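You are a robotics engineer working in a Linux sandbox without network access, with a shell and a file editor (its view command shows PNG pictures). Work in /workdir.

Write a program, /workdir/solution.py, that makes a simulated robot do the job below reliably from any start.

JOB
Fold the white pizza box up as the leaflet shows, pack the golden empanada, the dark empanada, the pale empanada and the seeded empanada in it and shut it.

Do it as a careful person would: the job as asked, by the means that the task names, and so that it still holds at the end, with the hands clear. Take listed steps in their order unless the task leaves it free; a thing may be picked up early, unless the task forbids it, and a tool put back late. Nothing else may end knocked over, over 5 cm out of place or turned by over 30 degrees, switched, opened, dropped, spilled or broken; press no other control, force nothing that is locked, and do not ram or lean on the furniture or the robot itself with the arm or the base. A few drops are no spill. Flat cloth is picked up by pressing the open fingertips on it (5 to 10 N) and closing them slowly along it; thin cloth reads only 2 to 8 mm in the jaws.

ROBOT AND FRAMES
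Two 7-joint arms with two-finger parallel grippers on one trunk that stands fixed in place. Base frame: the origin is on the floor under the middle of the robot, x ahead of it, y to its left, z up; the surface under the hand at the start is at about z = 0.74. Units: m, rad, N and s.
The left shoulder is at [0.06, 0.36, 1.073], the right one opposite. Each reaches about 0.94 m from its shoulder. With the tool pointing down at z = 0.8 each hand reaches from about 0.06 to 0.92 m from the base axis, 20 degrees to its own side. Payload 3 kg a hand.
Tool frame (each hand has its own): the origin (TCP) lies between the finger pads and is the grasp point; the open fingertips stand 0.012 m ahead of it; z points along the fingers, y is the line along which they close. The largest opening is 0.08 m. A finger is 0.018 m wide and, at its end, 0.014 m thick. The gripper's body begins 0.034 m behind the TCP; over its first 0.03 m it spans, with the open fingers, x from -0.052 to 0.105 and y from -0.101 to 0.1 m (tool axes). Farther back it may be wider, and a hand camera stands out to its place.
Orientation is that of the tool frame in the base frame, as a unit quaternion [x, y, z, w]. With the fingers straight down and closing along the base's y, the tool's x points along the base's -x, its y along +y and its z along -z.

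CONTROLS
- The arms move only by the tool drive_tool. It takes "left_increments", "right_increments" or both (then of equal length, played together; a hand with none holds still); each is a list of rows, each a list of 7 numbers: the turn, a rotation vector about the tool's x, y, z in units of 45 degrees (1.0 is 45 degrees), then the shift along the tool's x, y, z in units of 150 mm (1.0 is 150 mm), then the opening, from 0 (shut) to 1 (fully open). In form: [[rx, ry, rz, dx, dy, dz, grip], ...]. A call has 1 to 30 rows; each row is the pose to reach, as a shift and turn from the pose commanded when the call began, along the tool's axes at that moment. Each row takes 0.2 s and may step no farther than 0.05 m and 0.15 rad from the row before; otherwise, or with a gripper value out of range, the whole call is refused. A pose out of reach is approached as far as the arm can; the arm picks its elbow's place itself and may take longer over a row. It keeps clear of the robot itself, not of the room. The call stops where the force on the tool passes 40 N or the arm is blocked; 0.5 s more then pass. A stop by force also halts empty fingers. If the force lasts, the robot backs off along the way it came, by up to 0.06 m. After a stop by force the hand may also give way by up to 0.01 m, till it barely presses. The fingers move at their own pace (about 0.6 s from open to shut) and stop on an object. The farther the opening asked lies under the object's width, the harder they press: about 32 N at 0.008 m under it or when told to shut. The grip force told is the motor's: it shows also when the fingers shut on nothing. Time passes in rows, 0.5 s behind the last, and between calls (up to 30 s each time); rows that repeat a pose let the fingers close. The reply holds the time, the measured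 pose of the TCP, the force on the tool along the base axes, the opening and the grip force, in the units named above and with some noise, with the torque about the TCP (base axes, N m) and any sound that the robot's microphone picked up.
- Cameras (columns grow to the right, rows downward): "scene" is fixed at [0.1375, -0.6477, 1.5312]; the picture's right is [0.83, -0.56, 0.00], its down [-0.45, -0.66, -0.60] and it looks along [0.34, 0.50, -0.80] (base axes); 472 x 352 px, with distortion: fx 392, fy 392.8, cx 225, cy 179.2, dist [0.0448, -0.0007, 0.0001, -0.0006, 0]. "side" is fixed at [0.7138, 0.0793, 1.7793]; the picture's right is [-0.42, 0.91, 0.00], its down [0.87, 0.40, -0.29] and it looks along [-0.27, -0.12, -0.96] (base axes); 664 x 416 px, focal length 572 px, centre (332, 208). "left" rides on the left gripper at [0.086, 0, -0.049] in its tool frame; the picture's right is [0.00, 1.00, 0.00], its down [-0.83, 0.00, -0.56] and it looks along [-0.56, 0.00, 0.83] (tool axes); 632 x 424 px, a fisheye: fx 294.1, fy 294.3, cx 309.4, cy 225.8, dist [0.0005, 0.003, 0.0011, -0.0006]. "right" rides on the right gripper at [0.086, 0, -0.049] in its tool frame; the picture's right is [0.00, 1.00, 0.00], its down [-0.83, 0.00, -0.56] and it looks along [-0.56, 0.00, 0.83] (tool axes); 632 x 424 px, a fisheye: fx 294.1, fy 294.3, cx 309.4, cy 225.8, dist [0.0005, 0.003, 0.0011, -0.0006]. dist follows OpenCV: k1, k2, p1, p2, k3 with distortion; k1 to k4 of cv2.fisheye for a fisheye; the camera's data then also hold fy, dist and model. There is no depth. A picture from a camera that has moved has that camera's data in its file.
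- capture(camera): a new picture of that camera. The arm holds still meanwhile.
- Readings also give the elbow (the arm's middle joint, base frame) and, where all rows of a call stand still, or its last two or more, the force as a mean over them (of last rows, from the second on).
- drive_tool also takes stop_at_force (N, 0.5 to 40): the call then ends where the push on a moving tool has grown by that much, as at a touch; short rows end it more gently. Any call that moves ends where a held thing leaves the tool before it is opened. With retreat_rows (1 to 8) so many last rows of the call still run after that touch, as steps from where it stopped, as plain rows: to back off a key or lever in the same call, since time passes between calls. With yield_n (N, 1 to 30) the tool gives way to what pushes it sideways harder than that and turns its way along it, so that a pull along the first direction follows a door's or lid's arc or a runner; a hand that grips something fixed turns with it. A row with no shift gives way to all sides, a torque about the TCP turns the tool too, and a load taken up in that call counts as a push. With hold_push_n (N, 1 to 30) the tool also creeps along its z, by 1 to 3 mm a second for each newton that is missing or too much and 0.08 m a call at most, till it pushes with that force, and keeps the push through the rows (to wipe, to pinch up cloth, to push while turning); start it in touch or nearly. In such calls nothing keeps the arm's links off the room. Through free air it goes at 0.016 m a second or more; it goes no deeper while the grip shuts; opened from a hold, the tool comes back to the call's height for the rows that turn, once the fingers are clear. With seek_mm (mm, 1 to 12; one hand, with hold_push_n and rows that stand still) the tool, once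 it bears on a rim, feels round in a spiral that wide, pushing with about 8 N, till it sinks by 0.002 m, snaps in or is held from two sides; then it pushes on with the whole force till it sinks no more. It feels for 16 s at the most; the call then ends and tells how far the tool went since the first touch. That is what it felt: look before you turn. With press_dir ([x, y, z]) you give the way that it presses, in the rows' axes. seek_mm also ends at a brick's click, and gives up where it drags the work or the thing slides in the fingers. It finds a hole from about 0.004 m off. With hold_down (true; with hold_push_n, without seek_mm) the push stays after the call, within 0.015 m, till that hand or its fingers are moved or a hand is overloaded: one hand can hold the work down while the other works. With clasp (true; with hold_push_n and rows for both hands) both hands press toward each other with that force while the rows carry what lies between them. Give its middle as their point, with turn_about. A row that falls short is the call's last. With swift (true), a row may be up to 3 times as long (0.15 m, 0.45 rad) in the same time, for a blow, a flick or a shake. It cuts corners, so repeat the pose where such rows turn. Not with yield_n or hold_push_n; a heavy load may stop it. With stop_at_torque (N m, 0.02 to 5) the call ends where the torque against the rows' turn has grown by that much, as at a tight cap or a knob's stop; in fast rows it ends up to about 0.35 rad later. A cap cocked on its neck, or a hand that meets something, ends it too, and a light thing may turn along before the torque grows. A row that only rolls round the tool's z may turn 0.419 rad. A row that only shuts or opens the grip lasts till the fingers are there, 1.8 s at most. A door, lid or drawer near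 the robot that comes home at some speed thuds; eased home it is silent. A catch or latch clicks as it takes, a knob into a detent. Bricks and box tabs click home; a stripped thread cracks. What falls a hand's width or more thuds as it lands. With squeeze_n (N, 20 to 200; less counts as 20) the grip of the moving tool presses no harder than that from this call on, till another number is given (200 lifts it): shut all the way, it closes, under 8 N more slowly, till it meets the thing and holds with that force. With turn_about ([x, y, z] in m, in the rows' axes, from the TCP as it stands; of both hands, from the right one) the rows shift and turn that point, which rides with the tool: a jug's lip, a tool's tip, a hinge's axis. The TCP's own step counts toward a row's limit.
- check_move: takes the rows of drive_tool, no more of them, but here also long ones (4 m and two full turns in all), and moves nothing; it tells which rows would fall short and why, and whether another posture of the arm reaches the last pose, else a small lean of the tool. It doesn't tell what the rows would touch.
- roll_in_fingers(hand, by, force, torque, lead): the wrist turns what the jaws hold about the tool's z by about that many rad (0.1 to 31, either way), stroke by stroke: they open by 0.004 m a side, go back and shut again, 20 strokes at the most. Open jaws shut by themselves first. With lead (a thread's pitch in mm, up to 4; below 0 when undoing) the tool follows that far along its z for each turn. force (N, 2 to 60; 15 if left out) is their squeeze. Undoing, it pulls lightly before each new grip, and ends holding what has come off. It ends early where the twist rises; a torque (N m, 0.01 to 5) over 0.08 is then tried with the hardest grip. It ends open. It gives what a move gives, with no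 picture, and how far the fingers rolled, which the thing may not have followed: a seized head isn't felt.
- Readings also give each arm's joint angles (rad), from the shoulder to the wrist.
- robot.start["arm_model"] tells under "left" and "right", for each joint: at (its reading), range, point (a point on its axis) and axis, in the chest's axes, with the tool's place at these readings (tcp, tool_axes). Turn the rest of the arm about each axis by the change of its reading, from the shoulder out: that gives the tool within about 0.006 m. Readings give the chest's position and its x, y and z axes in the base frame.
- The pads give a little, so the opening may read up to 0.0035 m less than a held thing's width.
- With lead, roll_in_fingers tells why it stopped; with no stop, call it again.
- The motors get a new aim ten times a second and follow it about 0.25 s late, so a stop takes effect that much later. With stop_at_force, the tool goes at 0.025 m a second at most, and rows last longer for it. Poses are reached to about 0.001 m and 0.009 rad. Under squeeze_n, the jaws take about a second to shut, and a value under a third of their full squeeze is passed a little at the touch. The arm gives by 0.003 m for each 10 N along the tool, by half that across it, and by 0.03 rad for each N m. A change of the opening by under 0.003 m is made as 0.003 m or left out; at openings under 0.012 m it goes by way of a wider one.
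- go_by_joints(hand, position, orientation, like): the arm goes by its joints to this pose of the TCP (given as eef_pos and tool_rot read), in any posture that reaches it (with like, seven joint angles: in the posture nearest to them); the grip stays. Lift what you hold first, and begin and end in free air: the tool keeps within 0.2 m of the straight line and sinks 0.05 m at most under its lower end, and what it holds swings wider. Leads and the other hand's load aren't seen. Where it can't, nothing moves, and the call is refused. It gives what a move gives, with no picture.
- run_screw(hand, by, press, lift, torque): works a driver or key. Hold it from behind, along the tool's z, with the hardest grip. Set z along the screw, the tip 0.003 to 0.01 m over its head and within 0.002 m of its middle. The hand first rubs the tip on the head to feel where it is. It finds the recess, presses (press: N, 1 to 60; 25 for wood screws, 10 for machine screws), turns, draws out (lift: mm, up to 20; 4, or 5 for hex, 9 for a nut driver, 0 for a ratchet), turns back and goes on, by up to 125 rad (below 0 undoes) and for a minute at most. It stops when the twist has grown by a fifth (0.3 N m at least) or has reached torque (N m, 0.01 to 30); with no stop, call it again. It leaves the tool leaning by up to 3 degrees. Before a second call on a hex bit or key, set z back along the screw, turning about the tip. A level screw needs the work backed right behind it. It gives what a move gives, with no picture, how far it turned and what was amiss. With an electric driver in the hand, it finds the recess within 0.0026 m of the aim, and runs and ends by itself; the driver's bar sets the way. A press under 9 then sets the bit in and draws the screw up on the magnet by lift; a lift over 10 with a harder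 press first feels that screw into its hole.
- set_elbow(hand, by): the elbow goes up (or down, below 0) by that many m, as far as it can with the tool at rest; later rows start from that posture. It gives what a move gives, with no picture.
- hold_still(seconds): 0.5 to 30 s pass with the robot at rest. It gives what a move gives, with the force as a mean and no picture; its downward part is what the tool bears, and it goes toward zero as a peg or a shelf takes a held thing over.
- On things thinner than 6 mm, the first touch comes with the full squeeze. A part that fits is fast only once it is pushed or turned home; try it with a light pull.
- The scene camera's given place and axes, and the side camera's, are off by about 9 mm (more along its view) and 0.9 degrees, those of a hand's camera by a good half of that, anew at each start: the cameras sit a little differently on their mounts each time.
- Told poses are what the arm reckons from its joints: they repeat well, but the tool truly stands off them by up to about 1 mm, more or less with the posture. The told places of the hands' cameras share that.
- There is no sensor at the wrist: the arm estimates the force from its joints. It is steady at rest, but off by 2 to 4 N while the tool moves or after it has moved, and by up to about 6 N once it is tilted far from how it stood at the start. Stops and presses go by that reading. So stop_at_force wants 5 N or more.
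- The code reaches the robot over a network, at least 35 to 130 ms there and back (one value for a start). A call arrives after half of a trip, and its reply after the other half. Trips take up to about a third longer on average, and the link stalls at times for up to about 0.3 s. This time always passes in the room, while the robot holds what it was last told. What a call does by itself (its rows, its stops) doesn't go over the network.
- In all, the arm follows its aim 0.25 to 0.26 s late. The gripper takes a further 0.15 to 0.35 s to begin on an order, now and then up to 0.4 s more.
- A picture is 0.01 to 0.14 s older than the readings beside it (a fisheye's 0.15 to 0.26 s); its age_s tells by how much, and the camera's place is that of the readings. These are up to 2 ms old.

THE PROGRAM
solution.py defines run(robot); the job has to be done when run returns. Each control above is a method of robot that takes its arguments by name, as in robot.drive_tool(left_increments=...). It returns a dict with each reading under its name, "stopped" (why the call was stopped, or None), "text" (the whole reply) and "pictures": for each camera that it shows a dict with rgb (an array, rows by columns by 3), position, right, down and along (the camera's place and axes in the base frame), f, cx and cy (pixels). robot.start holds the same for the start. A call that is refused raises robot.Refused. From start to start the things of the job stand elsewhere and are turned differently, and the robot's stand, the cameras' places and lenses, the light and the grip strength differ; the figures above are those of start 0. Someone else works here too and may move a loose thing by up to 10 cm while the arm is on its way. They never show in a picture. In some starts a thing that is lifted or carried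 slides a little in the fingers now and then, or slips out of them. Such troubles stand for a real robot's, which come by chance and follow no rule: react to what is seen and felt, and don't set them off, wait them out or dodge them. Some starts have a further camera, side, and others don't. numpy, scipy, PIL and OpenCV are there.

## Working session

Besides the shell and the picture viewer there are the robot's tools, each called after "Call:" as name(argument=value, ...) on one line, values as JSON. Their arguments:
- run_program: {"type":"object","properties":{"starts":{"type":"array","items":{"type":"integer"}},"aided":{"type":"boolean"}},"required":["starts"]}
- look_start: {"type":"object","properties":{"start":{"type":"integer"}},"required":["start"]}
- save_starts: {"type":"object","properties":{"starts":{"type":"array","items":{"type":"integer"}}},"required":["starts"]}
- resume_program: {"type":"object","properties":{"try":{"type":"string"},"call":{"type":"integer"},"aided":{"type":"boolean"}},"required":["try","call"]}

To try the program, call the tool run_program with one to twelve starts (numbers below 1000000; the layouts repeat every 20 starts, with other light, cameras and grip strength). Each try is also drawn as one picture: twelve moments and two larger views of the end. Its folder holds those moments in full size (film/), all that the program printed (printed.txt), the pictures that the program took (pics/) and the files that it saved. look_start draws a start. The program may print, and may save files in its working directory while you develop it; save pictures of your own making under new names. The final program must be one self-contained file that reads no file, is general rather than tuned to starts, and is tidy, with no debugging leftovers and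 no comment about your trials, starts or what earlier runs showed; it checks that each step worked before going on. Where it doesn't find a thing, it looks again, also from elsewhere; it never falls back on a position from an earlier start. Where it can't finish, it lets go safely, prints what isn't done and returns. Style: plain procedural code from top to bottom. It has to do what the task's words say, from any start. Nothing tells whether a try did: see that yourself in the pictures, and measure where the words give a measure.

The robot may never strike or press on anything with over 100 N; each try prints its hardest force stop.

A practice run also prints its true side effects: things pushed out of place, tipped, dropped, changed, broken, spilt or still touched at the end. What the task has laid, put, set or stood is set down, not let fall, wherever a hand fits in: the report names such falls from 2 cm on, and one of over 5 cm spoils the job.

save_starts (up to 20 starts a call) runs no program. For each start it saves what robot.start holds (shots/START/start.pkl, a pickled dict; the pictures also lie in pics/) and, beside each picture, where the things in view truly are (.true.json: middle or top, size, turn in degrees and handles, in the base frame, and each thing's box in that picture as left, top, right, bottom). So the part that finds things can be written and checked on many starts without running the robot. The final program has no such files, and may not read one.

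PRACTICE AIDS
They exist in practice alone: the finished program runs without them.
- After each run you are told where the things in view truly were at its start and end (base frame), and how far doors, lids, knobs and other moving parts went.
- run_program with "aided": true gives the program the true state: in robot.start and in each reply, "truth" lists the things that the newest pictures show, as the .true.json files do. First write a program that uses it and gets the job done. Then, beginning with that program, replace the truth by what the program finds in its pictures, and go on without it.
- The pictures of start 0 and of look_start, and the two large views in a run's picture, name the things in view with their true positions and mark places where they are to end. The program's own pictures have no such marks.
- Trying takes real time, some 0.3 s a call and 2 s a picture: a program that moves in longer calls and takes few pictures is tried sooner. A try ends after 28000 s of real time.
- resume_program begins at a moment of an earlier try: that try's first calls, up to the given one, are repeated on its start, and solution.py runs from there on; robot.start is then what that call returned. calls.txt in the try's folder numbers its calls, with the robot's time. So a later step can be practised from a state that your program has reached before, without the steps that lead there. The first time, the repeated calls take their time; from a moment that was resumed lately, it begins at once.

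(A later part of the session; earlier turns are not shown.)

```bash
cd /workdir; ls; ls src; wc -l src/*.py; cat build.sh; cat src/i_pack.py
```

```text
__pycache__
build.sh
ce.py
cf.py
cl.py
dv.py
exp.py
feas.py
kin.py
lay.pkl
lib0.py
lib1.py
mock.py
pics
runs
s1.txt
s2.txt
s3.py
shots
solution.py
src
src071
srch.py
start0
t1.py
t2.py
t3.py
t4.py
t5.py
t6.py
t7.py
t8.py
v
vt.py
a_head.py
b_move.py
c_model.py
d_see.py
dev_hook.py
dev_survey.py
dev_truth.py
dev_x.py
e_plan.py
f_look.py
g_fold.py
h_lid.py
i_pack.py
z_run.py
   40 src/a_head.py
  182 src/b_move.py
   79 src/c_model.py
  240 src/d_see.py
   97 src/dev_hook.py
   16 src/dev_survey.py
   14 src/dev_truth.py
    1 src/dev_x.py
   85 src/e_plan.py
  135 src/f_look.py
  281 src/g_fold.py
   93 src/h_lid.py
  204 src/i_pack.py
   69 src/z_run.py
 1536 total
#!/bin/bash
# usage: build.sh final | dev [extra files...]   (RESUME=path/state_N.pkl)
cd /workdir/src; cat [a-c]_*.py d_see.py [e-z]_*.py > ../solution.py
if [ "$1" != final ]; then shift; echo "RESUME = '$RESUME'" >> ../solution.py; cat dev_hook.py "$@" >> ../solution.py; fi
cd ..; python3 -m py_compile solution.py; python3 -m pyflakes solution.py 2>/dev/null | grep -v redefinition; wc -l solution.py


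# ---------------------------------------------------------------- packing

KINDS = ('golden', 'dark', 'pale', 'seeded')
SLOTS = np.array([(-0.045, 0.037, 0), (0.045, 0.037, 180), (-0.045, -0.031, 0), (0.045, -0.031, 180)])
RIM = np.array([(0.0435 * np.cos(a), 0.047 * np.sin(a) - 0.022, 0) for a in np.linspace(0, np.pi, 9)]
               + [(x, -0.022, 0) for x in (-0.022, 0, 0.022)])
FOOTPRINT = np.vstack([RIM, (0, 0, 0), [(x, y, 0) for x in (-0.009, 0.009) for y in (-0.04, 0.04)]])
BOX_CORNER = np.array([0.1015, 0.0916, WALL_TOP])
CARRY = 0.075


def kind_of(empanada):
    if not 0.69 < empanada.tint < 0.85:
        return 'pale' if empanada.tint > 0.8 else 'dark'
    return 'seeded' if empanada.specks > 0.027 else 'golden'


def in_box(place):
    """Where a place on the table (x, y, yaw) lies in the box's frame."""
    return np.array([*to_box((*place[:2], TABLE))[:2], place[2] - S.box[2]])


def ground(place):
    """How high what lies at that place rests over the table."""
    if np.all(np.abs(in_frame(np.array([*place[:2], 0]), S.board))[:2] < BOARD[0, :2]):
        return BOARD_TOP
    return CARD if np.all(np.abs(in_box(place)[:2]) < BOX_CORNER[:2]) else 0


def over(place, height, yaw, opening=None):
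    return np.array([place[0], place[1], TABLE + height + TIP]), posture(yaw), opening


def holds(newtons=0.6):
    """Whether the left fingers press on something; a reading that says no is taken again."""
    if S.reply['left_grasp_force'] < newtons:
        wait(0.6)
    return S.reply['left_grasp_force'] >= newtons


def narrow(opening):
    """Close the left fingers to about that opening. They move by whole millimetres and squeeze on where that leaves
    them wider than asked, so the step asked for is a little under a whole number."""
    width = S.reply['left_width']
    grip('left', width - round(width - opening, 3) + 0.00028)


def close_softly():
    for opening in (0.06, 0.0555, 0.051):
        if opening < S.reply['left_width'] - 0.003:
            narrow(opening)
    for opening in (0.047, 0.046, 0.045, 0.044):
        narrow(opening)
        wait(0.6)
        if holds(1.1):
            return
        grip('left', S.reply['left_width'] + 0.0033)
    raise Trouble('the fingers find no empanada')


def nearest_empanada(view, place, extent):
    found = find_empanadas(view, place, extent, ground(place) + 0.01)
    if not found:
        raise Trouble('the empanada is no longer there')
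    return min(found, key=lambda empanada: np.linalg.norm(empanada.place[:2] - place[:2]))


def hand_yaw(place):
    """The left hand's turn along a place's direction, or against it if that suits the wrist better."""
    return min((place[2], place[2] + 180), key=lambda yaw: abs(wrap(yaw - heading(place[:2] - SHOULDER['left']) - 138)))


def fingertips(opening):
    return np.array([(x, s * (opening / 2 + y), 0) for x in (-HALF_FINGER, 0, HALF_FINGER) for y in (0, FINGER) for s in (-1, 1)])


def clearance(points, place, empanadas, height):
    """How far points, given in the frame of a place, stay off these empanadas and off what else stands above that height."""
    points = points @ turn(Z, place[2]).T + [*place[:2], 0]
    gaps = [beyond_rim(in_frame(points, empanada)) for empanada in empanadas]
    gaps += [(np.abs(in_frame(points, middle)) - corner)[:, :2].max(1)
             for middle, corner in ((S.box, BOX_CORNER), (S.board, BOARD[0])) if corner[2] > height]
    return np.min(gaps)


def lower(place, height, yaw):
    """Down beside an empanada, the last of the way so slowly that a touch does no harm."""
    move('left', over(place, height + 0.035, yaw))
    move('left', over(place, height + 0.005, yaw), step=0.002, stop_at_force=6)


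def push_clear(place, others):
    """Push an empanada with the shut fingers to where they can get round it."""
    def plan(way, length):
        forward = np.array([*turn(Z, way)[:2, 0], 0])
        behind = -(RIM @ turn(Z, place[2] - way).T)[:, 0].min() + HALF_FINGER
        start = np.array([*(place - forward * (behind + 0.006))[:2], way])
        pushed = place + forward * length
        end = start + forward * (length + 0.006)
        room = min(0.008, clearance(fingertips(0.066), pushed, others, height),
                   *(clearance(fingertips(0), spot, others, height) for spot in np.linspace(start, end, 4)),
                   *(clearance(RIM, spot, others, height) + 0.005 for spot in np.linspace(place, pushed, 3)[1:]))
        on_edge = any(ground(pushed + shift) != height for shift in 0.02 * np.array([X, -X, Y, -Y]))
        return room - 0.05 * length - 0.004 * on_edge, start, end, end - forward * 0.005

    height = ground(place)
    _, start, *stops = max((plan(way, length) for way in range(0, 360, 10) for length in (0.015, 0.03, 0.045, 0.06)),
                           key=lambda option: option[0])
    yaw = hand_yaw(start)
    fly('left', over(start, CARRY, yaw, 0), CARRY)
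    lower(start, height, yaw)
    for stop in stops:
        move('left', over(stop, height + 0.005, yaw), step=0.004)


def pick(place, others):
    """Take the empanada there across its middle, softly. Returns the hand's turn against it."""
    yaw = hand_yaw(place)
    view = view_from('left', place[:2] + turn(Z, yaw)[:2, 0] * 0.035, 0.2, yaw, 0)
    place = nearest_empanada(view, place, 0.03).place
    yaw += wrap(2 * (place[2] - yaw)) / 2
    openings = [opening for opening in (0.066, 0.06) if clearance(fingertips(opening), place, others, ground(place)) > 0.004]
    if not openings:
        push_clear(place, others)
        raise Trouble('the empanada had to be pushed clear first')
    fly('left', over(place, CARRY, yaw, openings[0]), CARRY)
    if np.linalg.norm(nearest_empanada(snap('left'), place, 0.03).place[:2] - place[:2]) > 0.007:
        raise Trouble('the empanada has moved')
    lower(place, ground(place), yaw)
    close_softly()
    rise('left', CARRY)
    return wrap(yaw - place[2])


def put(slot, flip):
    """Carry the empanada over the front wall and set it down on the box's floor."""
    place, yaw = to_base((*slot[:2], 0)), S.box[2] + slot[2] + flip
    for stop in (to_base((slot[0], -0.16, 0)), place):
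        if holds():
            fly('left', over(stop, CARRY, yaw), CARRY)
    if not holds():
        raise Trouble('the empanada has slipped out')
    drive({'left': [over(place, CARD + 0.0065, yaw)]}, stop_at_force=7)
    grip('left', 0.056)
    rise('left', CARRY)


def look_into_box(laid):
    """Where empanadas lie in the box, in its frame: those seen, and any that was laid there and does not show."""
    found = find_empanadas(look(None, 'left'), S.box, 0.1, CARD + 0.01)
    seen = [in_box(empanada.place) for empanada in found if ground(empanada.place) == CARD]
    return seen + [place for place in laid if all(np.linalg.norm((place - other)[:2]) > 0.035 for other in seen)]


def room_among(packed):
    """The place for one more empanada and the fingers: the first free slot, moved as far as it takes to clear the others."""
    def cost(place):
        points = FOOTPRINT @ turn(Z, place[2]).T + [*place[:2], 0]
        overlap = sum(np.maximum(-beyond_rim(in_frame(points, other)), 0).sum() for other in packed)
        return 2 * overlap + min(np.linalg.norm(place - slot) + 0.01 * (k // 2) + 0.001 * k for k, slot in enumerate(SLOTS))

    return min((np.array([x, y, yaw]) for x in np.arange(-0.048, 0.049, 0.003) for y in np.arange(-0.033, 0.042, 0.002)
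                for yaw in (0, 180)), key=cost)


def find_loose(places):
    """The empanadas outside the box, the clearest first, sought from over these places."""
    for middle in places:
        view = view_from('left', (min(middle[0], 0.62), min(middle[1], 0.36)), 0.34)
        found = [empanada for empanada in find_empanadas(view, middle, 0.22, BOARD_TOP + 0.01)
                 if ground(empanada.place) != CARD and empanada.score > 0.63]
        if found:
            return found
    return []


def pack():
    """Lay the empanadas into the box, the back row first, till all four lie there and none outside."""
    park('right', ceiling())
    laid = []
    for _ in range(16):
        packed, board = look_into_box(laid), S.board[:2]
        lacking = len(KINDS) - len(packed)
        elsewhere = [(board + to_base(-Y * 0.1)[:2]) / 2, to_base(-Y * 0.14), board + (0.1, 0.1), board - (0.1, -0.1)]
        loose = find_loose([board] + (elsewhere if lacking > 0 else []))
        if not loose:
            if lacking > 0:
                raise Trouble('an empanada is not to be found')
            park('left', ceiling())
            return
        first = min(loose[:max(lacking, 1)], key=lambda empanada: KINDS.index(kind_of(empanada)))
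        try:
            slot = room_among(packed)
            put(slot, pick(first.place, [empanada.place for empanada in loose if empanada is not first]))
            laid.append(slot)
        except Trouble as trouble:
            print(trouble)
            if 0.03 < S.aim['left'][2] < 0.056:
                if holds():
                    drive({'left': [over(tool('left')[0], CARD + 0.0065, heading(tool('left')[1][:, 0]))]}, stop_at_force=6)
                grip('left', 0.058)
    raise Trouble('the empanadas do not get into the box')
```

```bash
cd /workdir; cat src/a_head.py src/b_move.py src/z_run.py src/dev_hook.py
```

```text
"""Fold the pizza box as the leaflet shows, pack the four empanadas and shut the lid.

Lengths are in m and angles in degrees. The box frame lies on the table under the middle of the
box's floor: Y runs toward the lid, X toward the side wall that is to face the robot.
"""
import re
from contextlib import suppress
from types import SimpleNamespace

import cv2
import numpy as np
from scipy.optimize import least_squares
from scipy.spatial.transform import Rotation

TABLE = 0.74
CARD = 0.003
WALL_TOP = 0.055
SPRING_BACK = 0.565
X, Y, Z = np.eye(3)
HANDS = ('left', 'right')
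SHOULDER = {'left': np.array([0.06, 0.36]), 'right': np.array([0.06, -0.36])}
PARK = {'left': np.array([0.40, 0.36, 1.04]), 'right': np.array([0.44, -0.55, 1.04])}
RESTING_JOINTS = [0, -0.5, 0, 2.6, 0, 1, 0]
CAMERA = np.array([0.086, 0, -0.049])
TIP = 0.012
FINGER = 0.014
HALF_FINGER = 0.009
OPEN = 0.08
STIFFNESS = 2700
STAND_EDGE = 0.163
LEAFLET_WIDTH = 0.42
LEAFLET_SLOPE = 1.37
BOARD_TOP = 0.014
BOARD = np.array([(x * 0.08, y * 0.13, BOARD_TOP) for x, y in ((1, 1), (-1, 1), (-1, -1), (1, -1))])

S = SimpleNamespace()


class Trouble(Exception):
    """A step did not go as planned."""


# ---------------------------------------------------------------- frames and motion

def turn(axis, degrees):
    return cv2.Rodrigues(np.asarray(axis, float) * np.radians(degrees))[0]


def wrap(degrees):
    return (degrees + 180) % 360 - 180


def heading(vector):
    return np.degrees(np.arctan2(vector[1], vector[0]))


def posture(yaw=0, pitch=0, roll=0):
    """Fingers down, the camera toward yaw; pitch leans the hand toward its camera, roll toward its y."""
    return turn(Z, yaw) @ np.diag([1.0, -1, -1]) @ turn(Y, -pitch) @ turn(X, roll)


def box_axes():
    return turn(Z, S.box[2])


def to_base(point):
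    return np.array([S.box[0], S.box[1], TABLE]) + np.asarray(point, float) @ box_axes().T


def to_box(point):
    return (np.asarray(point, float) - [S.box[0], S.box[1], TABLE]) @ box_axes()


def on_box(point, rotation, contact=(0, 0, TIP), opening=None):
    """The tool pose that brings a point of the tool to a point of the box."""
    rotation = box_axes() @ rotation
    return to_base(point) - rotation @ contact, rotation, opening


def tool(hand):
    return np.array(S.reply[hand + '_eef_pos']), Rotation.from_quat(S.reply[hand + '_tool_rot']).as_matrix()


def tool_point(hand, contact):
    position, rotation = tool(hand)
    return to_box(position + rotation @ contact)


def force(hand):
    return np.array(S.reply[hand + '_ft_force']) @ box_axes()


def wait(seconds):
    S.reply = S.robot.hold_still(seconds=seconds)
    S.clicks += S.reply['text'].count('click')


def fill_in(paths, step):
    """Rows for each hand that run through its poses (position, rotation, opening) in step with the other."""
    rows = {hand: [S.aim[hand]] for hand in paths}
    for poses in zip(*paths.values()):
        legs = {}
        for hand, pose in zip(paths, poses):
            start = rows[hand][-1]
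            end = [old if new is None else new for old, new in zip(start, pose)]
            legs[hand] = start, end, Rotation.from_matrix(start[1].T @ end[1]).as_rotvec()
        count = max(max(np.linalg.norm(end[0] - start[0]) / step, np.linalg.norm(spin) / 0.14)
                    for start, end, spin in legs.values())
        count = max(1, int(np.ceil(count - 1e-6)))
        for hand, (start, end, spin) in legs.items():
            rows[hand] += [(start[0] + (end[0] - start[0]) * share,
                            start[1] @ Rotation.from_rotvec(spin * share).as_matrix(), end[2])
                           for share in np.arange(1, count + 1) / count]
    return {hand: poses[1:] for hand, poses in rows.items()}


def increment(origin, pose):
    spin = Rotation.from_matrix(origin[1].T @ pose[1]).as_rotvec() / np.radians(45)
    shift = (pose[0] - origin[0]) @ origin[1] / 0.15
    return [float(value) for value in (*spin, *shift, np.clip(pose[2] / OPEN, 0, 1))]


def drive(paths, step=0.04, **options):
    """Move the hands through their poses; None in a pose keeps that part. Returns why it stopped, if it did.

    A call also ends where card that lay loose between the pads comes off them; then the move goes on."""
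    for _ in range(40):
        rows = fill_in(paths, step)
        S.reply = S.robot.drive_tool(**options, **{
            hand + '_increments': [increment(S.aim[hand], pose) for pose in poses[:30]] for hand, poses in rows.items()})
        S.clicks += S.reply['text'].count('click')
        stopped = S.reply['stopped']
        for hand, poses in rows.items():
            last, short = poses[:30][-1], stopped or hand + ' hand out of reach' in S.reply['text']
            S.aim[hand] = (*tool(hand), last[2]) if short else last
        loose = re.search(r'row (\d+).*left the tool', stopped or '')
        paths = {hand: poses[int(loose[1]) - 1 if loose else 30:] for hand, poses in rows.items()}
        if stopped and not loose or not any(paths.values()):
            break
    return stopped


def move(hand, *poses, step=0.04, **options):
    stopped = drive({hand: poses}, step, **options)
    if stopped:
        raise Trouble(f'a move of the {hand} hand has {stopped}')


def shifted(hand, offset):
    """The hand's aim, shifted along the box's axes."""
    return S.aim[hand][0] + box_axes() @ offset, None, None


def grip(hand, opening):
    drive({hand: [(None, None, opening)]})


def reach(hand, *poses, step=0.04, **options):
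    """A move through free air that has to arrive."""
    goal = fill_in({hand: poses}, 1)[hand][-1]
    for _ in range(3):
        move(hand, *poses, step=step, **options)
        position, rotation = tool(hand)
        if (np.linalg.norm(position - goal[0]) < 0.0025
                and Rotation.from_matrix(rotation.T @ goal[1]).magnitude() < 0.025):
            return
        wait(0.5)
        S.aim[hand], poses = (*tool(hand), goal[2]), (goal,)
    raise Trouble(f'the {hand} hand does not reach its place')


def wrist_angle(hand, position, rotation):
    """The camera's heading, counted on the side of the wrist's dead zone that the wrist can turn through."""
    side = 1 if hand == 'left' else -1
    radial = heading(position[:2] - SHOULDER[hand])
    return radial + side * ((side * (heading(rotation[:, 0]) - radial) + 42) % 360 - 42)


def rise(hand, height):
    """Straight up, till the fingertips are that high over the table."""
    for _ in range(3):
        position, rotation = tool(hand)
        if np.linalg.norm(S.aim[hand][0] - position) > 0.02:
            S.aim[hand] = position, rotation, S.aim[hand][2]
        top = np.array([*S.aim[hand][0][:2], TABLE + height + TIP])
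        if position[2] > top[2] - 0.003 or not drive({hand: [(top, None, None)]}):
            return
    raise Trouble(f'the {hand} hand does not come free')


def fly(hand, pose, height=0.13):
    """Up, across and down to a pose; the wrist turns the way that its range allows."""
    rise(hand, height)
    start, end = S.aim[hand], np.array([*pose[0][:2], max(pose[0][2], TABLE + height + TIP)])
    first, last = wrist_angle(hand, *start[:2]), wrist_angle(hand, end, pose[1])
    lean = Rotation.from_matrix(start[1].T @ turn(Z, first - last) @ pose[1]).as_rotvec()
    path = [(start[0] + (end - start[0]) * share,
             turn(Z, (last - first) * share) @ start[1] @ Rotation.from_rotvec(lean * share).as_matrix(), pose[2])
            for share in (0.25, 0.5, 0.75, 1, 1)]
    reach(hand, *path, pose)


def park(hand, height=0.13):
    """To the hand's parking place. An elbow that has swung out is raised first, and the joints are unwound there."""
    rise(hand, height)
    way, elbow = tool(hand)[0][:2] - SHOULDER[hand], S.reply[hand + '_elbow'][:2] - SHOULDER[hand]
    if abs(np.linalg.det([way, elbow])) > 0.13 * np.linalg.norm(way):
        S.reply = S.robot.set_elbow(hand=hand, by=0.3)
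        S.aim[hand] = (*tool(hand), S.aim[hand][2])
    with suppress(Trouble):
        fly(hand, (PARK[hand], posture(180), None), height)
    with suppress(S.robot.Refused):
        S.reply = S.robot.go_by_joints(hand=hand, position=PARK[hand].tolist(), orientation=[0, 1, 0, 0], like=RESTING_JOINTS)
        S.aim[hand] = (*(tool(hand) if S.reply['stopped'] else (PARK[hand], posture(180))), S.aim[hand][2])
    if np.linalg.norm(tool(hand)[0] - PARK[hand]) > 0.05:
        raise Trouble(f'the {hand} hand does not get out of the way')


def viewpoint(place, height, yaw=180, pitch=-22):
    """The tool pose that holds the hand's camera that high over a place on the table."""
    rotation = posture(yaw, pitch)
    return np.array([place[0], place[1], TABLE + height]) - rotation @ CAMERA, rotation, OPEN


# ---------------------------------------------------------------- the job

def work(stage, panel, action, done):
    """Do a step at its place, and again till the picture shows that it has worked."""
    for _ in range(6):
        if done():
            return
        bring_to(stage)
        attempt(action, panel)
    if not done():
        raise Trouble(f'the {panel} does not stay as it should')


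def crease(name, stage, fold, least, aim):
    """Overfold a panel by as much as it springs back, and by more if it then still stands short."""
    def action():
        angle = min(held[-1] * aim / S.angles[name] if S.angles[name] > 0.45 * held[-1] else aim / SPRING_BACK, 172)
        fold(name, angle)
        held.append(angle)

    held = [np.inf]
    work(stage, name, action, lambda: S.angles[name] >= least)


def lid_angle():
    return S.angles['back'] + S.angles['lid']


def do_job(to_do):
    survey()
    look()
    for side in SIDES:
        crease(side + ' wall', side + ' wall', fold_up, 83, 88)
    to_do.remove('side walls')
    for side in SIDES:
        for end in ENDS:
            crease(f'{side} {end} ear', side + ' ears', fold_ear, 78, 83 if end == 'front' else 85)
    to_do.remove('ears')
    work('front', 'front', fold_front, lambda: S.clicks >= 2 and S.angles['front'] > 85)
    S.fast = FRONT_HOME
    S.angles.update(FRONT_HOME)
    to_do.remove('front wall')
    for side in SIDES:
        crease(side + ' wing', side + ' wing', fold_up, 87.5, 89)
    crease('flap', 'lid', fold_up, 65, 71)
    to_do.remove('wings and flap')
    work('lid', 'back', lift_lid, lambda: lid_angle() > 15)
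    work('lid', 'back', raise_back, lambda: S.angles['back'] > 28)
    to_do.remove('back wall')
    pack()
    to_do.remove('packing')
    work('lid', 'back', shut_lid, lambda: lid_angle() > 178.5)
    to_do.remove('shutting the lid')


def run(robot):
    S.robot, S.reply, S.clicks = robot, robot.start, 0
    S.box, S.doubted = np.array([0.5, -0.2, 180.0]), np.zeros(2)
    S.angles, S.fast = dict.fromkeys(PANELS, 0.0), {}
    S.aim = {hand: (*tool(hand), OPEN) for hand in HANDS}
    to_do = ['side walls', 'ears', 'front wall', 'wings and flap', 'back wall', 'packing', 'shutting the lid']
    try:
        do_job(to_do)
    except (Trouble, robot.Refused) as trouble:
        print(f'Given up, as {trouble}. Not done: {", ".join(to_do)}.')
        with suppress(Trouble, robot.Refused):
            let_go()


# ================================================================ development only
import pickle, os, time, traceback
np.set_printoptions(precision=3, suppress=True, linewidth=200)
import builtins
QUIET = False
def print(*a, **k):
    if QUIET and 'file' not in k and not str(a[0]).startswith('Given up'):
        with open('log.txt', 'a') as f: builtins.print(*a, file=f)
    else: builtins.print(*a, **k)
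CALLS = []; DATA = []; TRACE = (); ONLY = (); STOP_AT = 0
NAMES = {'right side': 'near wall', 'left side': 'far wall', 'front wall': 'front', 'wall top': 'top', 'inner wall': 'inner',
         'back wall': 'back', 'lid': 'lid', 'lid flap': 'flap', 'right lid wing': 'near wing', 'left lid wing': 'far wing',
         'right front ear': 'near front ear', 'left front ear': 'far front ear', 'right back ear': 'near back ear', 'left back ear': 'far back ear'}
SHORT = dict(zip(NAMES.values(), 'nW fW F T I Bk Lid Fl nG fG nF fF nB fB'.split()))
def named(truth): return {t['name'].replace('white pizza box', '').strip() or 'box': t for t in truth or []}
def truebox(T):
    b = T['box']; a = np.radians(b['yaw']); c = np.array(b['centre'][:2])
    M = {'front wall': (0, -.0916), 'right side': (.1015, 0), 'left side': (-.1015, 0), 'back wall': (0, .0916)}
    A = np.array([(0, 0)] + [M[k] for k in M if k in T], float); Q = np.array([c] + [T[k]['pivot'][:2] for k in M if k in T]); A0 = A - A.mean(0); Q0 = Q - Q.mean(0)
    if len(A) >= 4: a = np.arctan2((A0[:, 0] * Q0[:, 1] - A0[:, 1] * Q0[:, 0]).sum(), (A0 * Q0).sum())
    c = Q.mean(0) - turn(Z, np.degrees(a))[:2, :2] @ A.mean(0)
    return np.r_[c, np.degrees(a) % 360]
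def trueangles(T): return {NAMES[k]: T[k]['now'] for k in NAMES if k in T}
def fmt(A): return ' '.join(f'{SHORT[k]}{A[k]:.0f}' for k in SHORT if k in A and abs(A[k]) > 0.9)
def snap(hand):
    wait(0.5); r = S.robot.capture(camera=hand); view = take_in(hand, r['pictures'][hand])
    view.T = named(r.get('truth')); view.pic = r['pictures'][hand]
    view.rec = dict(hand=hand, pic=view.pic, T=view.T, box=S.box.copy(), angles=dict(S.angles), call=S.robot.n, tag=traceback.extract_stack()[-2].name,
                    stack=[f.name for f in traceback.extract_stack()[-6:-1]], aim=dict(S.aim), mount=dict(getattr(S, 'mount', {})))
    DATA.append(view.rec); return view
class Counted:
    def __init__(s, robot): s.r = robot; s.n = 0; s.start = robot.start; s.Refused = robot.Refused
    def __getattr__(s, name):
        def call(**kw):
            s.n += 1; r = getattr(s.r, name)(**kw)
            extra = [l for l in r.get('text', '').split('\n') if not l.startswith(('time', 'left_', 'right_', 'chest', 'left joints', 'right joints', 'stops so far'))]
            if extra and name != 'capture': print(f'   !{s.n}', ' '.join(extra).replace('out of reach, approached as far as the arm can', 'OOR').replace('; the commanded pose is now the measured one', '')[:150], [f.name for f in traceback.extract_stack()[-6:-1] if f.name not in ('drive', 'move')])
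            if TRACE and name != 'capture' and any(f.name in TRACE for f in traceback.extract_stack()):
                T = named(r.get('truth')); b = truebox(T) if 'box' in T else None
                hs = ' '.join(f"{h[0].upper()}{np.round(to_box(np.array(r[h + '_eef_pos']) + Rotation.from_quat(r[h + '_tool_rot']).as_matrix()[:, 2] * TIP) * 1000, 1)}f{np.round(np.array(r[h + '_ft_force']) @ box_axes()).astype(int)}w{r[h + '_width'] * 1000:.0f}" for h in HANDS)
                A = trueangles(T); A = {k: v for k, v in A.items() if not ONLY or SHORT[k] in ONLY}
                print(f'  {s.n + S.offset}', fmt(A), '' if b is None else f'b{np.round(in_box(b)[:2] * 1000).astype(int)}{wrap(b[2] - S.box[2]):.0f}', hs.replace('  ', ' ').replace('[ ', '[').replace('  ', ' '))
            if name != 'capture':
                T = named(r.get('truth'))
                CALLS.append(dict(n=s.n + S.offset, name=name, r={k: v for k, v in r.items() if k not in ('pictures', 'truth', 'text')}, extra=extra, box=S.box.copy(), aim=dict(S.aim),
                                  stack=[f.name for f in traceback.extract_stack()[-9:-1]], T=T, kw=kw))
            if STOP_AT and s.n >= STOP_AT: raise SystemError('enough')
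            return r
        return call
def dump():
    pickle.dump(DATA, open('data.pkl', 'wb')); pickle.dump(CALLS, open('calls.pkl', 'wb'))
def checkpoint():
    st = {k: v for k, v in vars(S).items() if k not in ('robot', 'reply', 'fit')}
    pickle.dump(st, open(f'state_{S.robot.n + S.offset}.pkl', 'wb'))
def logged(f):
    def g(*a, **k):
        print(f'[{S.robot.n + S.offset}] {f.__name__}', *[np.round(x, 3) if not isinstance(x, str) else x for x in a if not isinstance(x, SimpleNamespace) and np.size(x) < 5], *([a[0][-1]] if f.__name__ == 'slide' else []))
        return f(*a, **k)
    return g
for _n in ('slide', 'fold_up', 'fold_ear', 'fold_front', 'lift_lid', 'raise_back', 'shut_lid', 'pick', 'put'): globals()[_n] = logged(globals()[_n])
_look = look
def look(*a):
    exp = S.box.copy(); n = len(DATA); view = _look(*a); T = view.T; d = in_box(exp); msg = ''
    if 'box' in T:
        e = in_box(truebox(T)); A = trueangles(T)
        msg = f"err {e[0]*1000:.1f} {e[1]*1000:.1f} {wrap(e[2]):.1f} " + ' '.join(f'{SHORT[k]}={A[k]:.0f}' for k in A if abs(A[k] - S.angles[k]) > 2.6)
    if len(DATA) > n + 1 + bool(a and a[0]): msg += f' PICS {len(DATA) - n}'
    print(f'  {S.robot.n + S.offset} look {np.round(S.box, 3)} exp {d[0]*1000:.0f} {d[1]*1000:.0f} {wrap(d[2]):.0f} sh{SH[-1]:.2f}', fmt(S.angles), msg); checkpoint(); return view
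_measure = measure; SH = []
def measure(views, loose):
    views[0].rec.update(loose=loose, fast=S.fast, n=len(views)); SH.append(_measure(views, loose)); views[0].T = {**views[-1].T, **views[0].T}; return SH[-1]
_fe = find_empanadas
def find_empanadas(view, *a):
    F = _fe(view, *a); view.rec['emp'] = a
    if view.rec['stack'][-2] != 'pick' and view.rec['stack'][-1] != 'pick': print('      emp', ' '.join(f'{kind_of(f)[:4]}{f.score:.2f}' + (str(np.round(in_box(f.place) * [1000, 1000, 1]).astype(int)) if ground(f.place) == CARD else '') for f in F))
    return F
_survey = survey
def survey():
    if RESUME:
        vars(S).update(pickle.load(open(RESUME, 'rb'))); S.angles = {k: S.angles.get(k, 0) for k in PANELS}; S.offset = int(RESUME.split('_')[-1][:-4]); return
    _survey(); print('survey', S.box, 'leaflet', S.leaflet, 'board', S.board, 'edge', S.table_edge)
    if 'box' in DATA[0]['T']: print('   true', truebox(DATA[0]['T']))
_run = run
def run(robot):
    S.offset = 0
    try: _run(Counted(robot))
    except SystemError: pass
    except Exception: traceback.print_exc(limit=-3, file=__import__('sys').stdout)
    finally: dump()
_work = work; SKIP = 0; STEP = [0]
def work(*a):
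    STEP[0] += 1
    if STEP[0] > SKIP: _work(*a)
    if STEP[0] == LAST: raise SystemError('last step')
LAST = 0
```

```bash
cd /workdir; cat src/c_model.py src/e_plan.py src/f_look.py
```

```text
# ---------------------------------------------------------------- the box's shape

def both_halves(half):
    return half + [(-x, y) for x, y in half[::-1]]


def cut_out():
    """Each panel of the flat blank: what it hangs on, its crease (a point, the way across it), its outline."""
    panels = {
        'floor': (None, (0, 0), (0, 0), both_halves([(0.1015, -0.0916), (0.1015, 0.0916)])),
        'front': ('floor', (0, -0.0916), (0, -1), both_halves([(0.1025, -0.1426), (0.1025, -0.0916)])),
        'top': ('front', (0, -0.1426), (0, -1), both_halves([(0.099, -0.1494), (0.099, -0.1426)])),
        'inner': ('top', (0, -0.1494), (0, -1), both_halves([
            (0.039, -0.1977), (0.039, -0.2003), (0.072, -0.2003), (0.072, -0.1977), (0.0955, -0.1977), (0.0985, -0.1494)])),
        'back': ('floor', (0, 0.0916), (0, 1), both_halves([(0.101, 0.0916), (0.101, 0.1425)])),
        'lid': ('back', (0, 0.1425), (0, 1), both_halves([(0.097, 0.1425), (0.097, 0.3155)])),
        'flap': ('lid', (0, 0.3155), (0, 1), both_halves([(0.0918, 0.3155), (0.0803, 0.359)]))}
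    wall = [(0.1015, -0.088), (0.1523, -0.088), (0.1523, 0.088), (0.1015, 0.088)]
    ear = [(0.1045, 0.088), (0.1503, 0.088), (0.1503, 0.1285), (0.1405, 0.1475), (0.1045, 0.1475)]
    wing = [(0.097, 0.1497), (0.113, 0.156), (0.1255, 0.170), (0.1397, 0.1965), (0.1397, 0.2925), (0.097, 0.3085)]
    for side, s in SIDES.items():
        panels[side + ' wall'] = 'floor', (s * 0.1015, 0), (s, 0), [(s * x, y) for x, y in wall]
        panels[side + ' wing'] = 'lid', (s * 0.097, 0), (s, 0), [(s * x, y) for x, y in wing]
        for end, e in ENDS.items():
            panels[f'{side} {end} ear'] = side + ' wall', (0, e * 0.088), (0, e), [(s * x, e * y) for x, y in ear]
    return {name: SimpleNamespace(parent=parent, crease=np.array([*crease, CARD / 2]), out=np.array([*out, 0.0]),
                                  outline=np.array([(*corner, CARD / 2) for corner in outline]))
            for name, (parent, crease, out, outline) in panels.items()}


SIDES = {'near': 1, 'far': -1}
ENDS = {'front': -1, 'back': 1}
PANELS = cut_out()
NUMBER = {name: number for number, name in enumerate(PANELS)}


def folded(angles):
    """The turns and the shifts that take the panels from the flat blank to where these crease angles put them."""
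    places = {None: (np.eye(3), np.zeros(3))}
    for name, panel in PANELS.items():
        rotation, shift = places[panel.parent]
        bend = turn((panel.out[1], -panel.out[0], 0), angles[name])
        places[name] = rotation @ bend, shift + rotation @ (panel.crease - bend @ panel.crease)
    return [np.array(column[1:]) for column in zip(*places.values())]


def on_panels(places, numbers, points):
    """Where points of the flat blank, each on the panel of that number, lie in the folded box."""
    return np.einsum('nij,nj->ni', places[0][numbers], points) + places[1][numbers]


def sides_of(outline):
    """Start, end and outward direction of each side of an outline, but for the tiny ones."""
    for start, end in zip(outline, np.roll(outline, -1, axis=0)):
        if np.linalg.norm(end - start) > 0.005:
            out = np.cross(end - start, Z) / np.linalg.norm(end - start)
            yield start, end, out * np.sign(out @ (start - outline.mean(0)))


def edge_pieces():
    """The flat blank's slots, cut edges and creases in short pieces. A crease's piece names two panels."""
    pieces = [(0, 0, np.array([s * x, -0.0841 - e * 0.0026, CARD / 2]), X * 0.007, Y * e)
              for s in (-1, 1) for x in (0.047, 0.065) for e in (-1, 1)]
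    for name, panel in PANELS.items():
        hinged = [other for other in PANELS.values() if other.parent == name or other is panel and panel.parent]
        for start, end, out in sides_of(panel.outline):
            along = [other for other in hinged if np.abs((np.array([start, end]) - other.crease) @ other.out).max() < 1e-4]
            if not along or along[0] is panel:
                count = max(1, round(np.linalg.norm(end - start) / 0.018))
                pieces += [(NUMBER[name], NUMBER[panel.parent if along else name], start + (end - start) * (k + 0.5) / count,
                            (end - start) * 0.4 / count, out) for k in range(count)]
    return SimpleNamespace(**dict(zip(('panels', 'beyond', 'middles', 'halves', 'outs'), map(np.array, zip(*pieces)))))


EDGES = edge_pieces()
BOUNDS = np.array([np.resize([(*out, -out @ start) for start, _, out in sides_of(panel.outline)], (10, 4))
                   for panel in PANELS.values()])


# ---------------------------------------------------------------- where to work

def stage(low, best, high, hands, borne, then=None):
    """Where the arms can do a step (x, y, yaw), how far the hands stick out, and what the table has to bear."""
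    return SimpleNamespace(low=np.array(low), best=np.array(best), high=np.array(high), then=then,
                           hands=np.array(hands, float), borne=np.array([(*point, 0) for point in borne]))


STAGES = {
    'near wall': stage((0.40, -0.30, 140), (0.49, -0.20, 152), (0.58, -0.10, 162),
                       [(0.19, 0, 0)], [(0.145, 0), (0.04, 0.12)], 'far wall'),
    'far wall': stage((0.40, -0.30, 140), (0.49, -0.20, 152), (0.58, -0.10, 162),
                      [(-0.19, 0, 0), (-0.275, -0.03, 0.047), (-0.275, 0.03, 0.047)], [(0.08, 0), (0.04, 0.2)]),
    'near ears': stage((0.49, -0.30, 176), (0.52, -0.23, 182), (0.56, -0.12, 190),
                       [(0, -0.24, 0.06)], [(0.1, -0.09), (0.1, 0.09)], 'far ears'),
    'far ears': stage((0.42, -0.29, 170), (0.50, -0.23, 180), (0.54, -0.12, 186),
                      [(x, s * y, 0.062) for x, y in ((-0.213, 0.08), (-0.225, 0.125)) for s in (-1, 1)] + [(0, -0.24, 0.06)],
                      [(0.1, -0.09), (0.1, 0.09)], 'front'),
    'front': stage((0.42, -0.37, 166), (0.49, -0.27, 180), (0.56, -0.15, 190),
                   [(0, -0.28, 0), (-0.03, -0.34, 0.04), (0.03, -0.34, 0.04)],
                   [(0.07, -0.09), (0.07, 0.09), (0, -0.2)]),
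    'near wing': stage((0.48, -0.16, 140), (0.54, -0.07, 154), (0.61, 0.02, 164),
                       [(0.175, 0.215, 0), (0.185, 0.215, 0.03)], [(0.135, 0.215)], 'far wing'),
    'far wing': stage((0.48, -0.16, 140), (0.54, -0.07, 154), (0.61, 0.02, 164),
                      [(-0.175, 0.215, 0), (-0.262, 0.185, 0.047), (-0.262, 0.245, 0.047)], [(0.07, 0.215)]),
    'lid': stage((0.44, -0.17, 178), (0.50, -0.08, 184), (0.56, 0.0, 192),
                 [(0, 0.48, 0), (-0.2, 0.26, 0.07), (0, -0.11, 0)],
                 [(0.1, -0.09), (0.1, 0.09), (0.04, 0.35)])}


def in_frame(points, place):
    return (points - [place[0], place[1], 0]) @ turn(Z, place[2])


def cramp(xs, ys, yaw, points, borne):
    """For each x and y of the box: how far its points lack room, and how far the borne ones lack the table."""
    origins = np.stack(np.meshgrid(xs, ys, [0], indexing='ij'), -1)
    points, borne = origins + points @ turn(Z, yaw).T, origins + borne @ turn(Z, yaw).T
    u, v, z = np.moveaxis(in_frame(points, S.leaflet), -1, 0)
    leaflet = np.maximum((z - u * LEAFLET_SLOPE) / np.hypot(1, LEAFLET_SLOPE), np.abs(v) - LEAFLET_WIDTH / 2)
    u, v, z = np.moveaxis(in_frame(points, S.board), -1, 0)
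    board = np.maximum(np.maximum(np.abs(u) - BOARD[0, 0], np.abs(v) - BOARD[0, 1]), z - 0.035)
    stand = np.maximum(points[..., 0] - STAND_EDGE, z - 0.02)
    return sum(weight * np.maximum(wanted - room.min(-1), 0) for weight, wanted, room in (
        (3, 0.016, leaflet), (2, 0.018, board), (1, 0.008, stand), (1, 0.015, borne[..., 0] - S.table_edge)))


def card_points():
    corners = [(NUMBER[name], corner) for name, panel in PANELS.items() for corner in panel.outline]
    return on_panels(folded(S.angles), *map(np.array, zip(*corners, *zip(EDGES.panels[::2], EDGES.middles[::2]))))


def place_for(name):
    """Where the box should lie for a step, and if it can be for the next one; None if it does as well where it is."""
    def lack(step, xs, ys, yaws):
        return np.dstack([cramp(xs, ys, yaw, np.vstack([card, step.hands]), step.borne) for yaw in yaws])

    step, card = STAGES[name], card_points()
    grid = [np.arange(low, high + 1e-6, pace) for low, high, pace in zip(step.low, step.high, (0.005, 0.01, 2))]
    places, lacks = np.stack(np.meshgrid(*grid, indexing='ij'), -1), lack(step, *grid)
    cost = 300 * lacks + (((places - step.best) / (step.high - step.low)) ** 2).sum(-1)
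    best = np.argmin(cost + 30 * lack(STAGES[step.then], *grid) if step.then else cost)
    here, slack = np.array([*S.box[:2], S.box[2] % 360]), np.array([0.006, 0.01, 2.5])
    if (np.all((here > step.low - slack) & (here < step.high + slack))
            and lack(step, *here[:, None]).item() < lacks.flat[best] + 0.014):
        return None
    return places.reshape(-1, 3)[best]


def way_to(goal):
    """Places from here to the goal that keep the card off the other things."""
    points, borne = card_points(), np.array([(0.0, 0, 0)])
    change = np.array([*(goal - S.box)[:2], wrap(goal[2] - S.box[2])])
    count = int(max(np.linalg.norm(change[:2]) / 0.03, abs(change[2]) / 7.5)) + 1
    detours = np.arange(-0.12, 0.121, 0.004)
    way, last = [S.box.copy()], np.zeros(2)
    for k in range(1, count):
        x, y, yaw = S.box + change * k / count
        cost = cramp(x + detours, y + detours, yaw, points, borne) + 0.5 * (detours[:, None] ** 2 + detours ** 2)
        cost += 1.5 * ((detours[:, None] - last[0]) ** 2 + (detours - last[1]) ** 2)
        last = detours[list(np.unravel_index(cost.argmin(), cost.shape))]
        way.append(np.array([x + last[0], y + last[1], yaw]))
    return np.array(way + [S.box + change])


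# ---------------------------------------------------------------- looking

WORK_AREA = (0.3, -0.5), (0.75, 0.15)
LOOK_OVER = {'front': -0.03, 'near wing': 0.16, 'far wing': 0.16, 'flap': 0.24}
WALL_STANDS = [(wall, ear, ear) for wall in range(0, 115, 3) for ear in (0, -7, -14, -21)]
FRONT_STANDS = [(front, *curl) for front in range(0, 93, 3)
                for curl in ((0, 0), (10, 10), (25, 25), (40, 45), (55, 60), (70, 80), (96, 63), (78, 101))]
LID_STANDS = [(back, 0) for back in range(0, 93, 2)] + [(back, lid) for back in range(34, 91, 4) for lid in range(2, 93, 3)]
SURVEY = {'right': (((0.44, -0.22), 0.42, 180, -22), ((0.45, -0.22), 0.42, 180, 0), ((0.46, -0.42), 0.33, 180, -22),
                    ((0.48, -0.22), 0.33, 270, -15), ((0.48, -0.18), 0.33, 100, -15), ((0.46, 0.02), 0.33, 180, -22)),
          'left': (((0.50, 0.22), 0.42, 180, -22), ((0.46, -0.10), 0.40, 180, -22),
                   ((0.48, -0.10), 0.33, 80, -15), ((0.44, -0.22), 0.33, 225, -10))}


def ceiling():
    """How high the fingertips have to be to pass over the box."""
    return max(0.12, card_points()[:, 2].max() + 0.075)


def view_from(hand, place, height, yaw=180, pitch=-22):
    with suppress(Trouble):
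        fly(hand, viewpoint(place, height, yaw, pitch), ceiling())
    return snap(hand)


def survey():
    """Find the table's edge, the leaflet, the board and the flat blank, and measure on it how the cameras sit."""
    for _ in range(3):
        views = {}
        for hand, places in SURVEY.items():
            park(other(hand), 0.26)
            views[hand] = [view_from(hand, *place) for place in places]
        park('left', 0.26)
        S.mount = {hand: np.zeros(6) for hand in HANDS}
        cut = EDGES.panels == EDGES.beyond
        _, S.box = max((search(view, EDGES.middles[cut] + Z * CARD / 2, EDGES.outs[cut], *WORK_AREA, range(0, 360, 2))
                        for view in (views['right'][0], views['left'][1])), key=lambda hit: hit[0])
        if fit_box(views['right'] + views['left'], (12, 8, 5, 3, 3), mounts=HANDS) > 0.8:
            break
    else:
        raise Trouble('the flat box is not to be found')
    S.table_edge = find_table_edge(views['right'][0])
    _, S.leaflet = max(map(find_leaflet, (views['right'][1], views['left'][1])), key=lambda hit: hit[0])
    _, S.board = max(map(find_board, views['left'][:2]), key=lambda hit: hit[0])


def choose_angles(views, names, choices, span):
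    """Set these creases to the choice that the pictures bear out best."""
    def merit(choice):
        return sum((support(view, {**S.angles, **dict(zip(names, choice))}, span) - 0.4).sum() for view in views)

    S.angles.update(zip(names, max(choices, key=merit)))


def hanging_on(name):
    """A panel and all that hang on it."""
    return [name] + [panel for child in PANELS if PANELS[child].parent == name for panel in hanging_on(child)] if name else []


def measure(views, loose):
    """Fit the box's place and creases to the pictures; the loose panel may stand anyhow. Returns the share that fits."""
    moving = hanging_on(loose)
    fit_box(views, (12, 8, 5), without=moving)
    if loose == 'back':
        moving = ['back', 'lid']
        choose_angles(views, moving, LID_STANDS, 5)
        choose_angles(views, moving, [(back, lid) for back in S.angles['back'] + np.arange(-4, 4.1)
                                      for lid in S.angles['lid'] + np.arange(-4, 4.1) if back + lid < 183], 2)
    else:
        if len(moving) > 1:
            choose_angles(views, moving, FRONT_STANDS if loose == 'front' else WALL_STANDS, 3)
        for name in moving:
            choose_angles(views, [name], np.arange(-30 if 'ear' in name else 0, 115, 1.5)[:, None], 1)
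    return fit_box(views, (4, 3, 2), [name for name in PANELS if name in moving or S.angles[name] and name not in S.fast])


def seek_box(view, loose):
    """Search the whole picture for the box as it is folded now."""
    seen = edges_seen(view, S.angles, hanging_on(loose))
    level = np.abs(seen.halves[:, 2]) < 0.002
    away = np.where(seen.outs[:, 2:] > 0.7, seen.points - to_box(view.position), seen.outs)
    outs = np.cross(seen.halves, Z)
    outs *= np.sign((outs * away).sum(1))[:, None]
    S.box = search(view, seen.points[level], outs[level], *WORK_AREA, S.box[2] + np.arange(-70, 71, 2))[1]


def look(loose=None, hand='right'):
    """Measure from above where the box lies and how its creases stand; if it is not where it should be, seek it."""
    for again in range(6):
        box, angles = S.box.copy(), dict(S.angles)
        over = to_base(Y * (LOOK_OVER.get(loose, 0.06) if hand == 'right' else 0))
        height, yaw = max(0.32 + 0.02 * again, ceiling() + 0.12), 90 + (S.box[2] + 90) % 180
        views = [view_from(hand, over, height, yaw)]
        if loose:
            views.append(view_from(hand, over + turn(Z, yaw) @ (0.14, -0.06, 0), height, yaw, -5))
        if measure(views, loose) > 0.7 - 0.02 * again:
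            return views[0]
        S.box, S.angles = box, angles
        seek_box(view_from(hand, (0.48, -0.15), 0.5) if again % 2 else views[0], loose)
    raise Trouble('the box is not to be found')


def check_box(hand):
    """See from close by that the box has not moved, unless a look from above has just found it there again."""
    box, views = S.box.copy(), [snap(hand)]
    if len(edges_seen(views[0], S.angles).points) < 20:
        views.append(snap(other(hand)))
    before = np.concatenate([support(view, S.angles, 3) for view in views]).mean()
    after = fit_box(views, (8, 5, 3))
    shift, S.box = np.linalg.norm((S.box - box)[:2]), box
    if (before < 0.45 or shift > 0.006 and after > before + 0.1) and np.linalg.norm(box[:2] - S.doubted) > 0.003:
        S.doubted = box[:2]
        raise Trouble('the box has moved')


def attempt(action, loose=None):
    """Try an action, take the hands away and see what has come of it."""
    try:
        action()
    except Trouble as trouble:
        print(trouble)
    let_go()
    look(loose)


def bring_to(stage):
    """Slide the box to where the arms can do that step."""
    for _ in range(9):
        goal = place_for(stage)
        if goal is None:
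            return
        attempt(lambda: slide(way_to(goal)))
    raise Trouble(f'the box does not get to its place for the {stage}')
```

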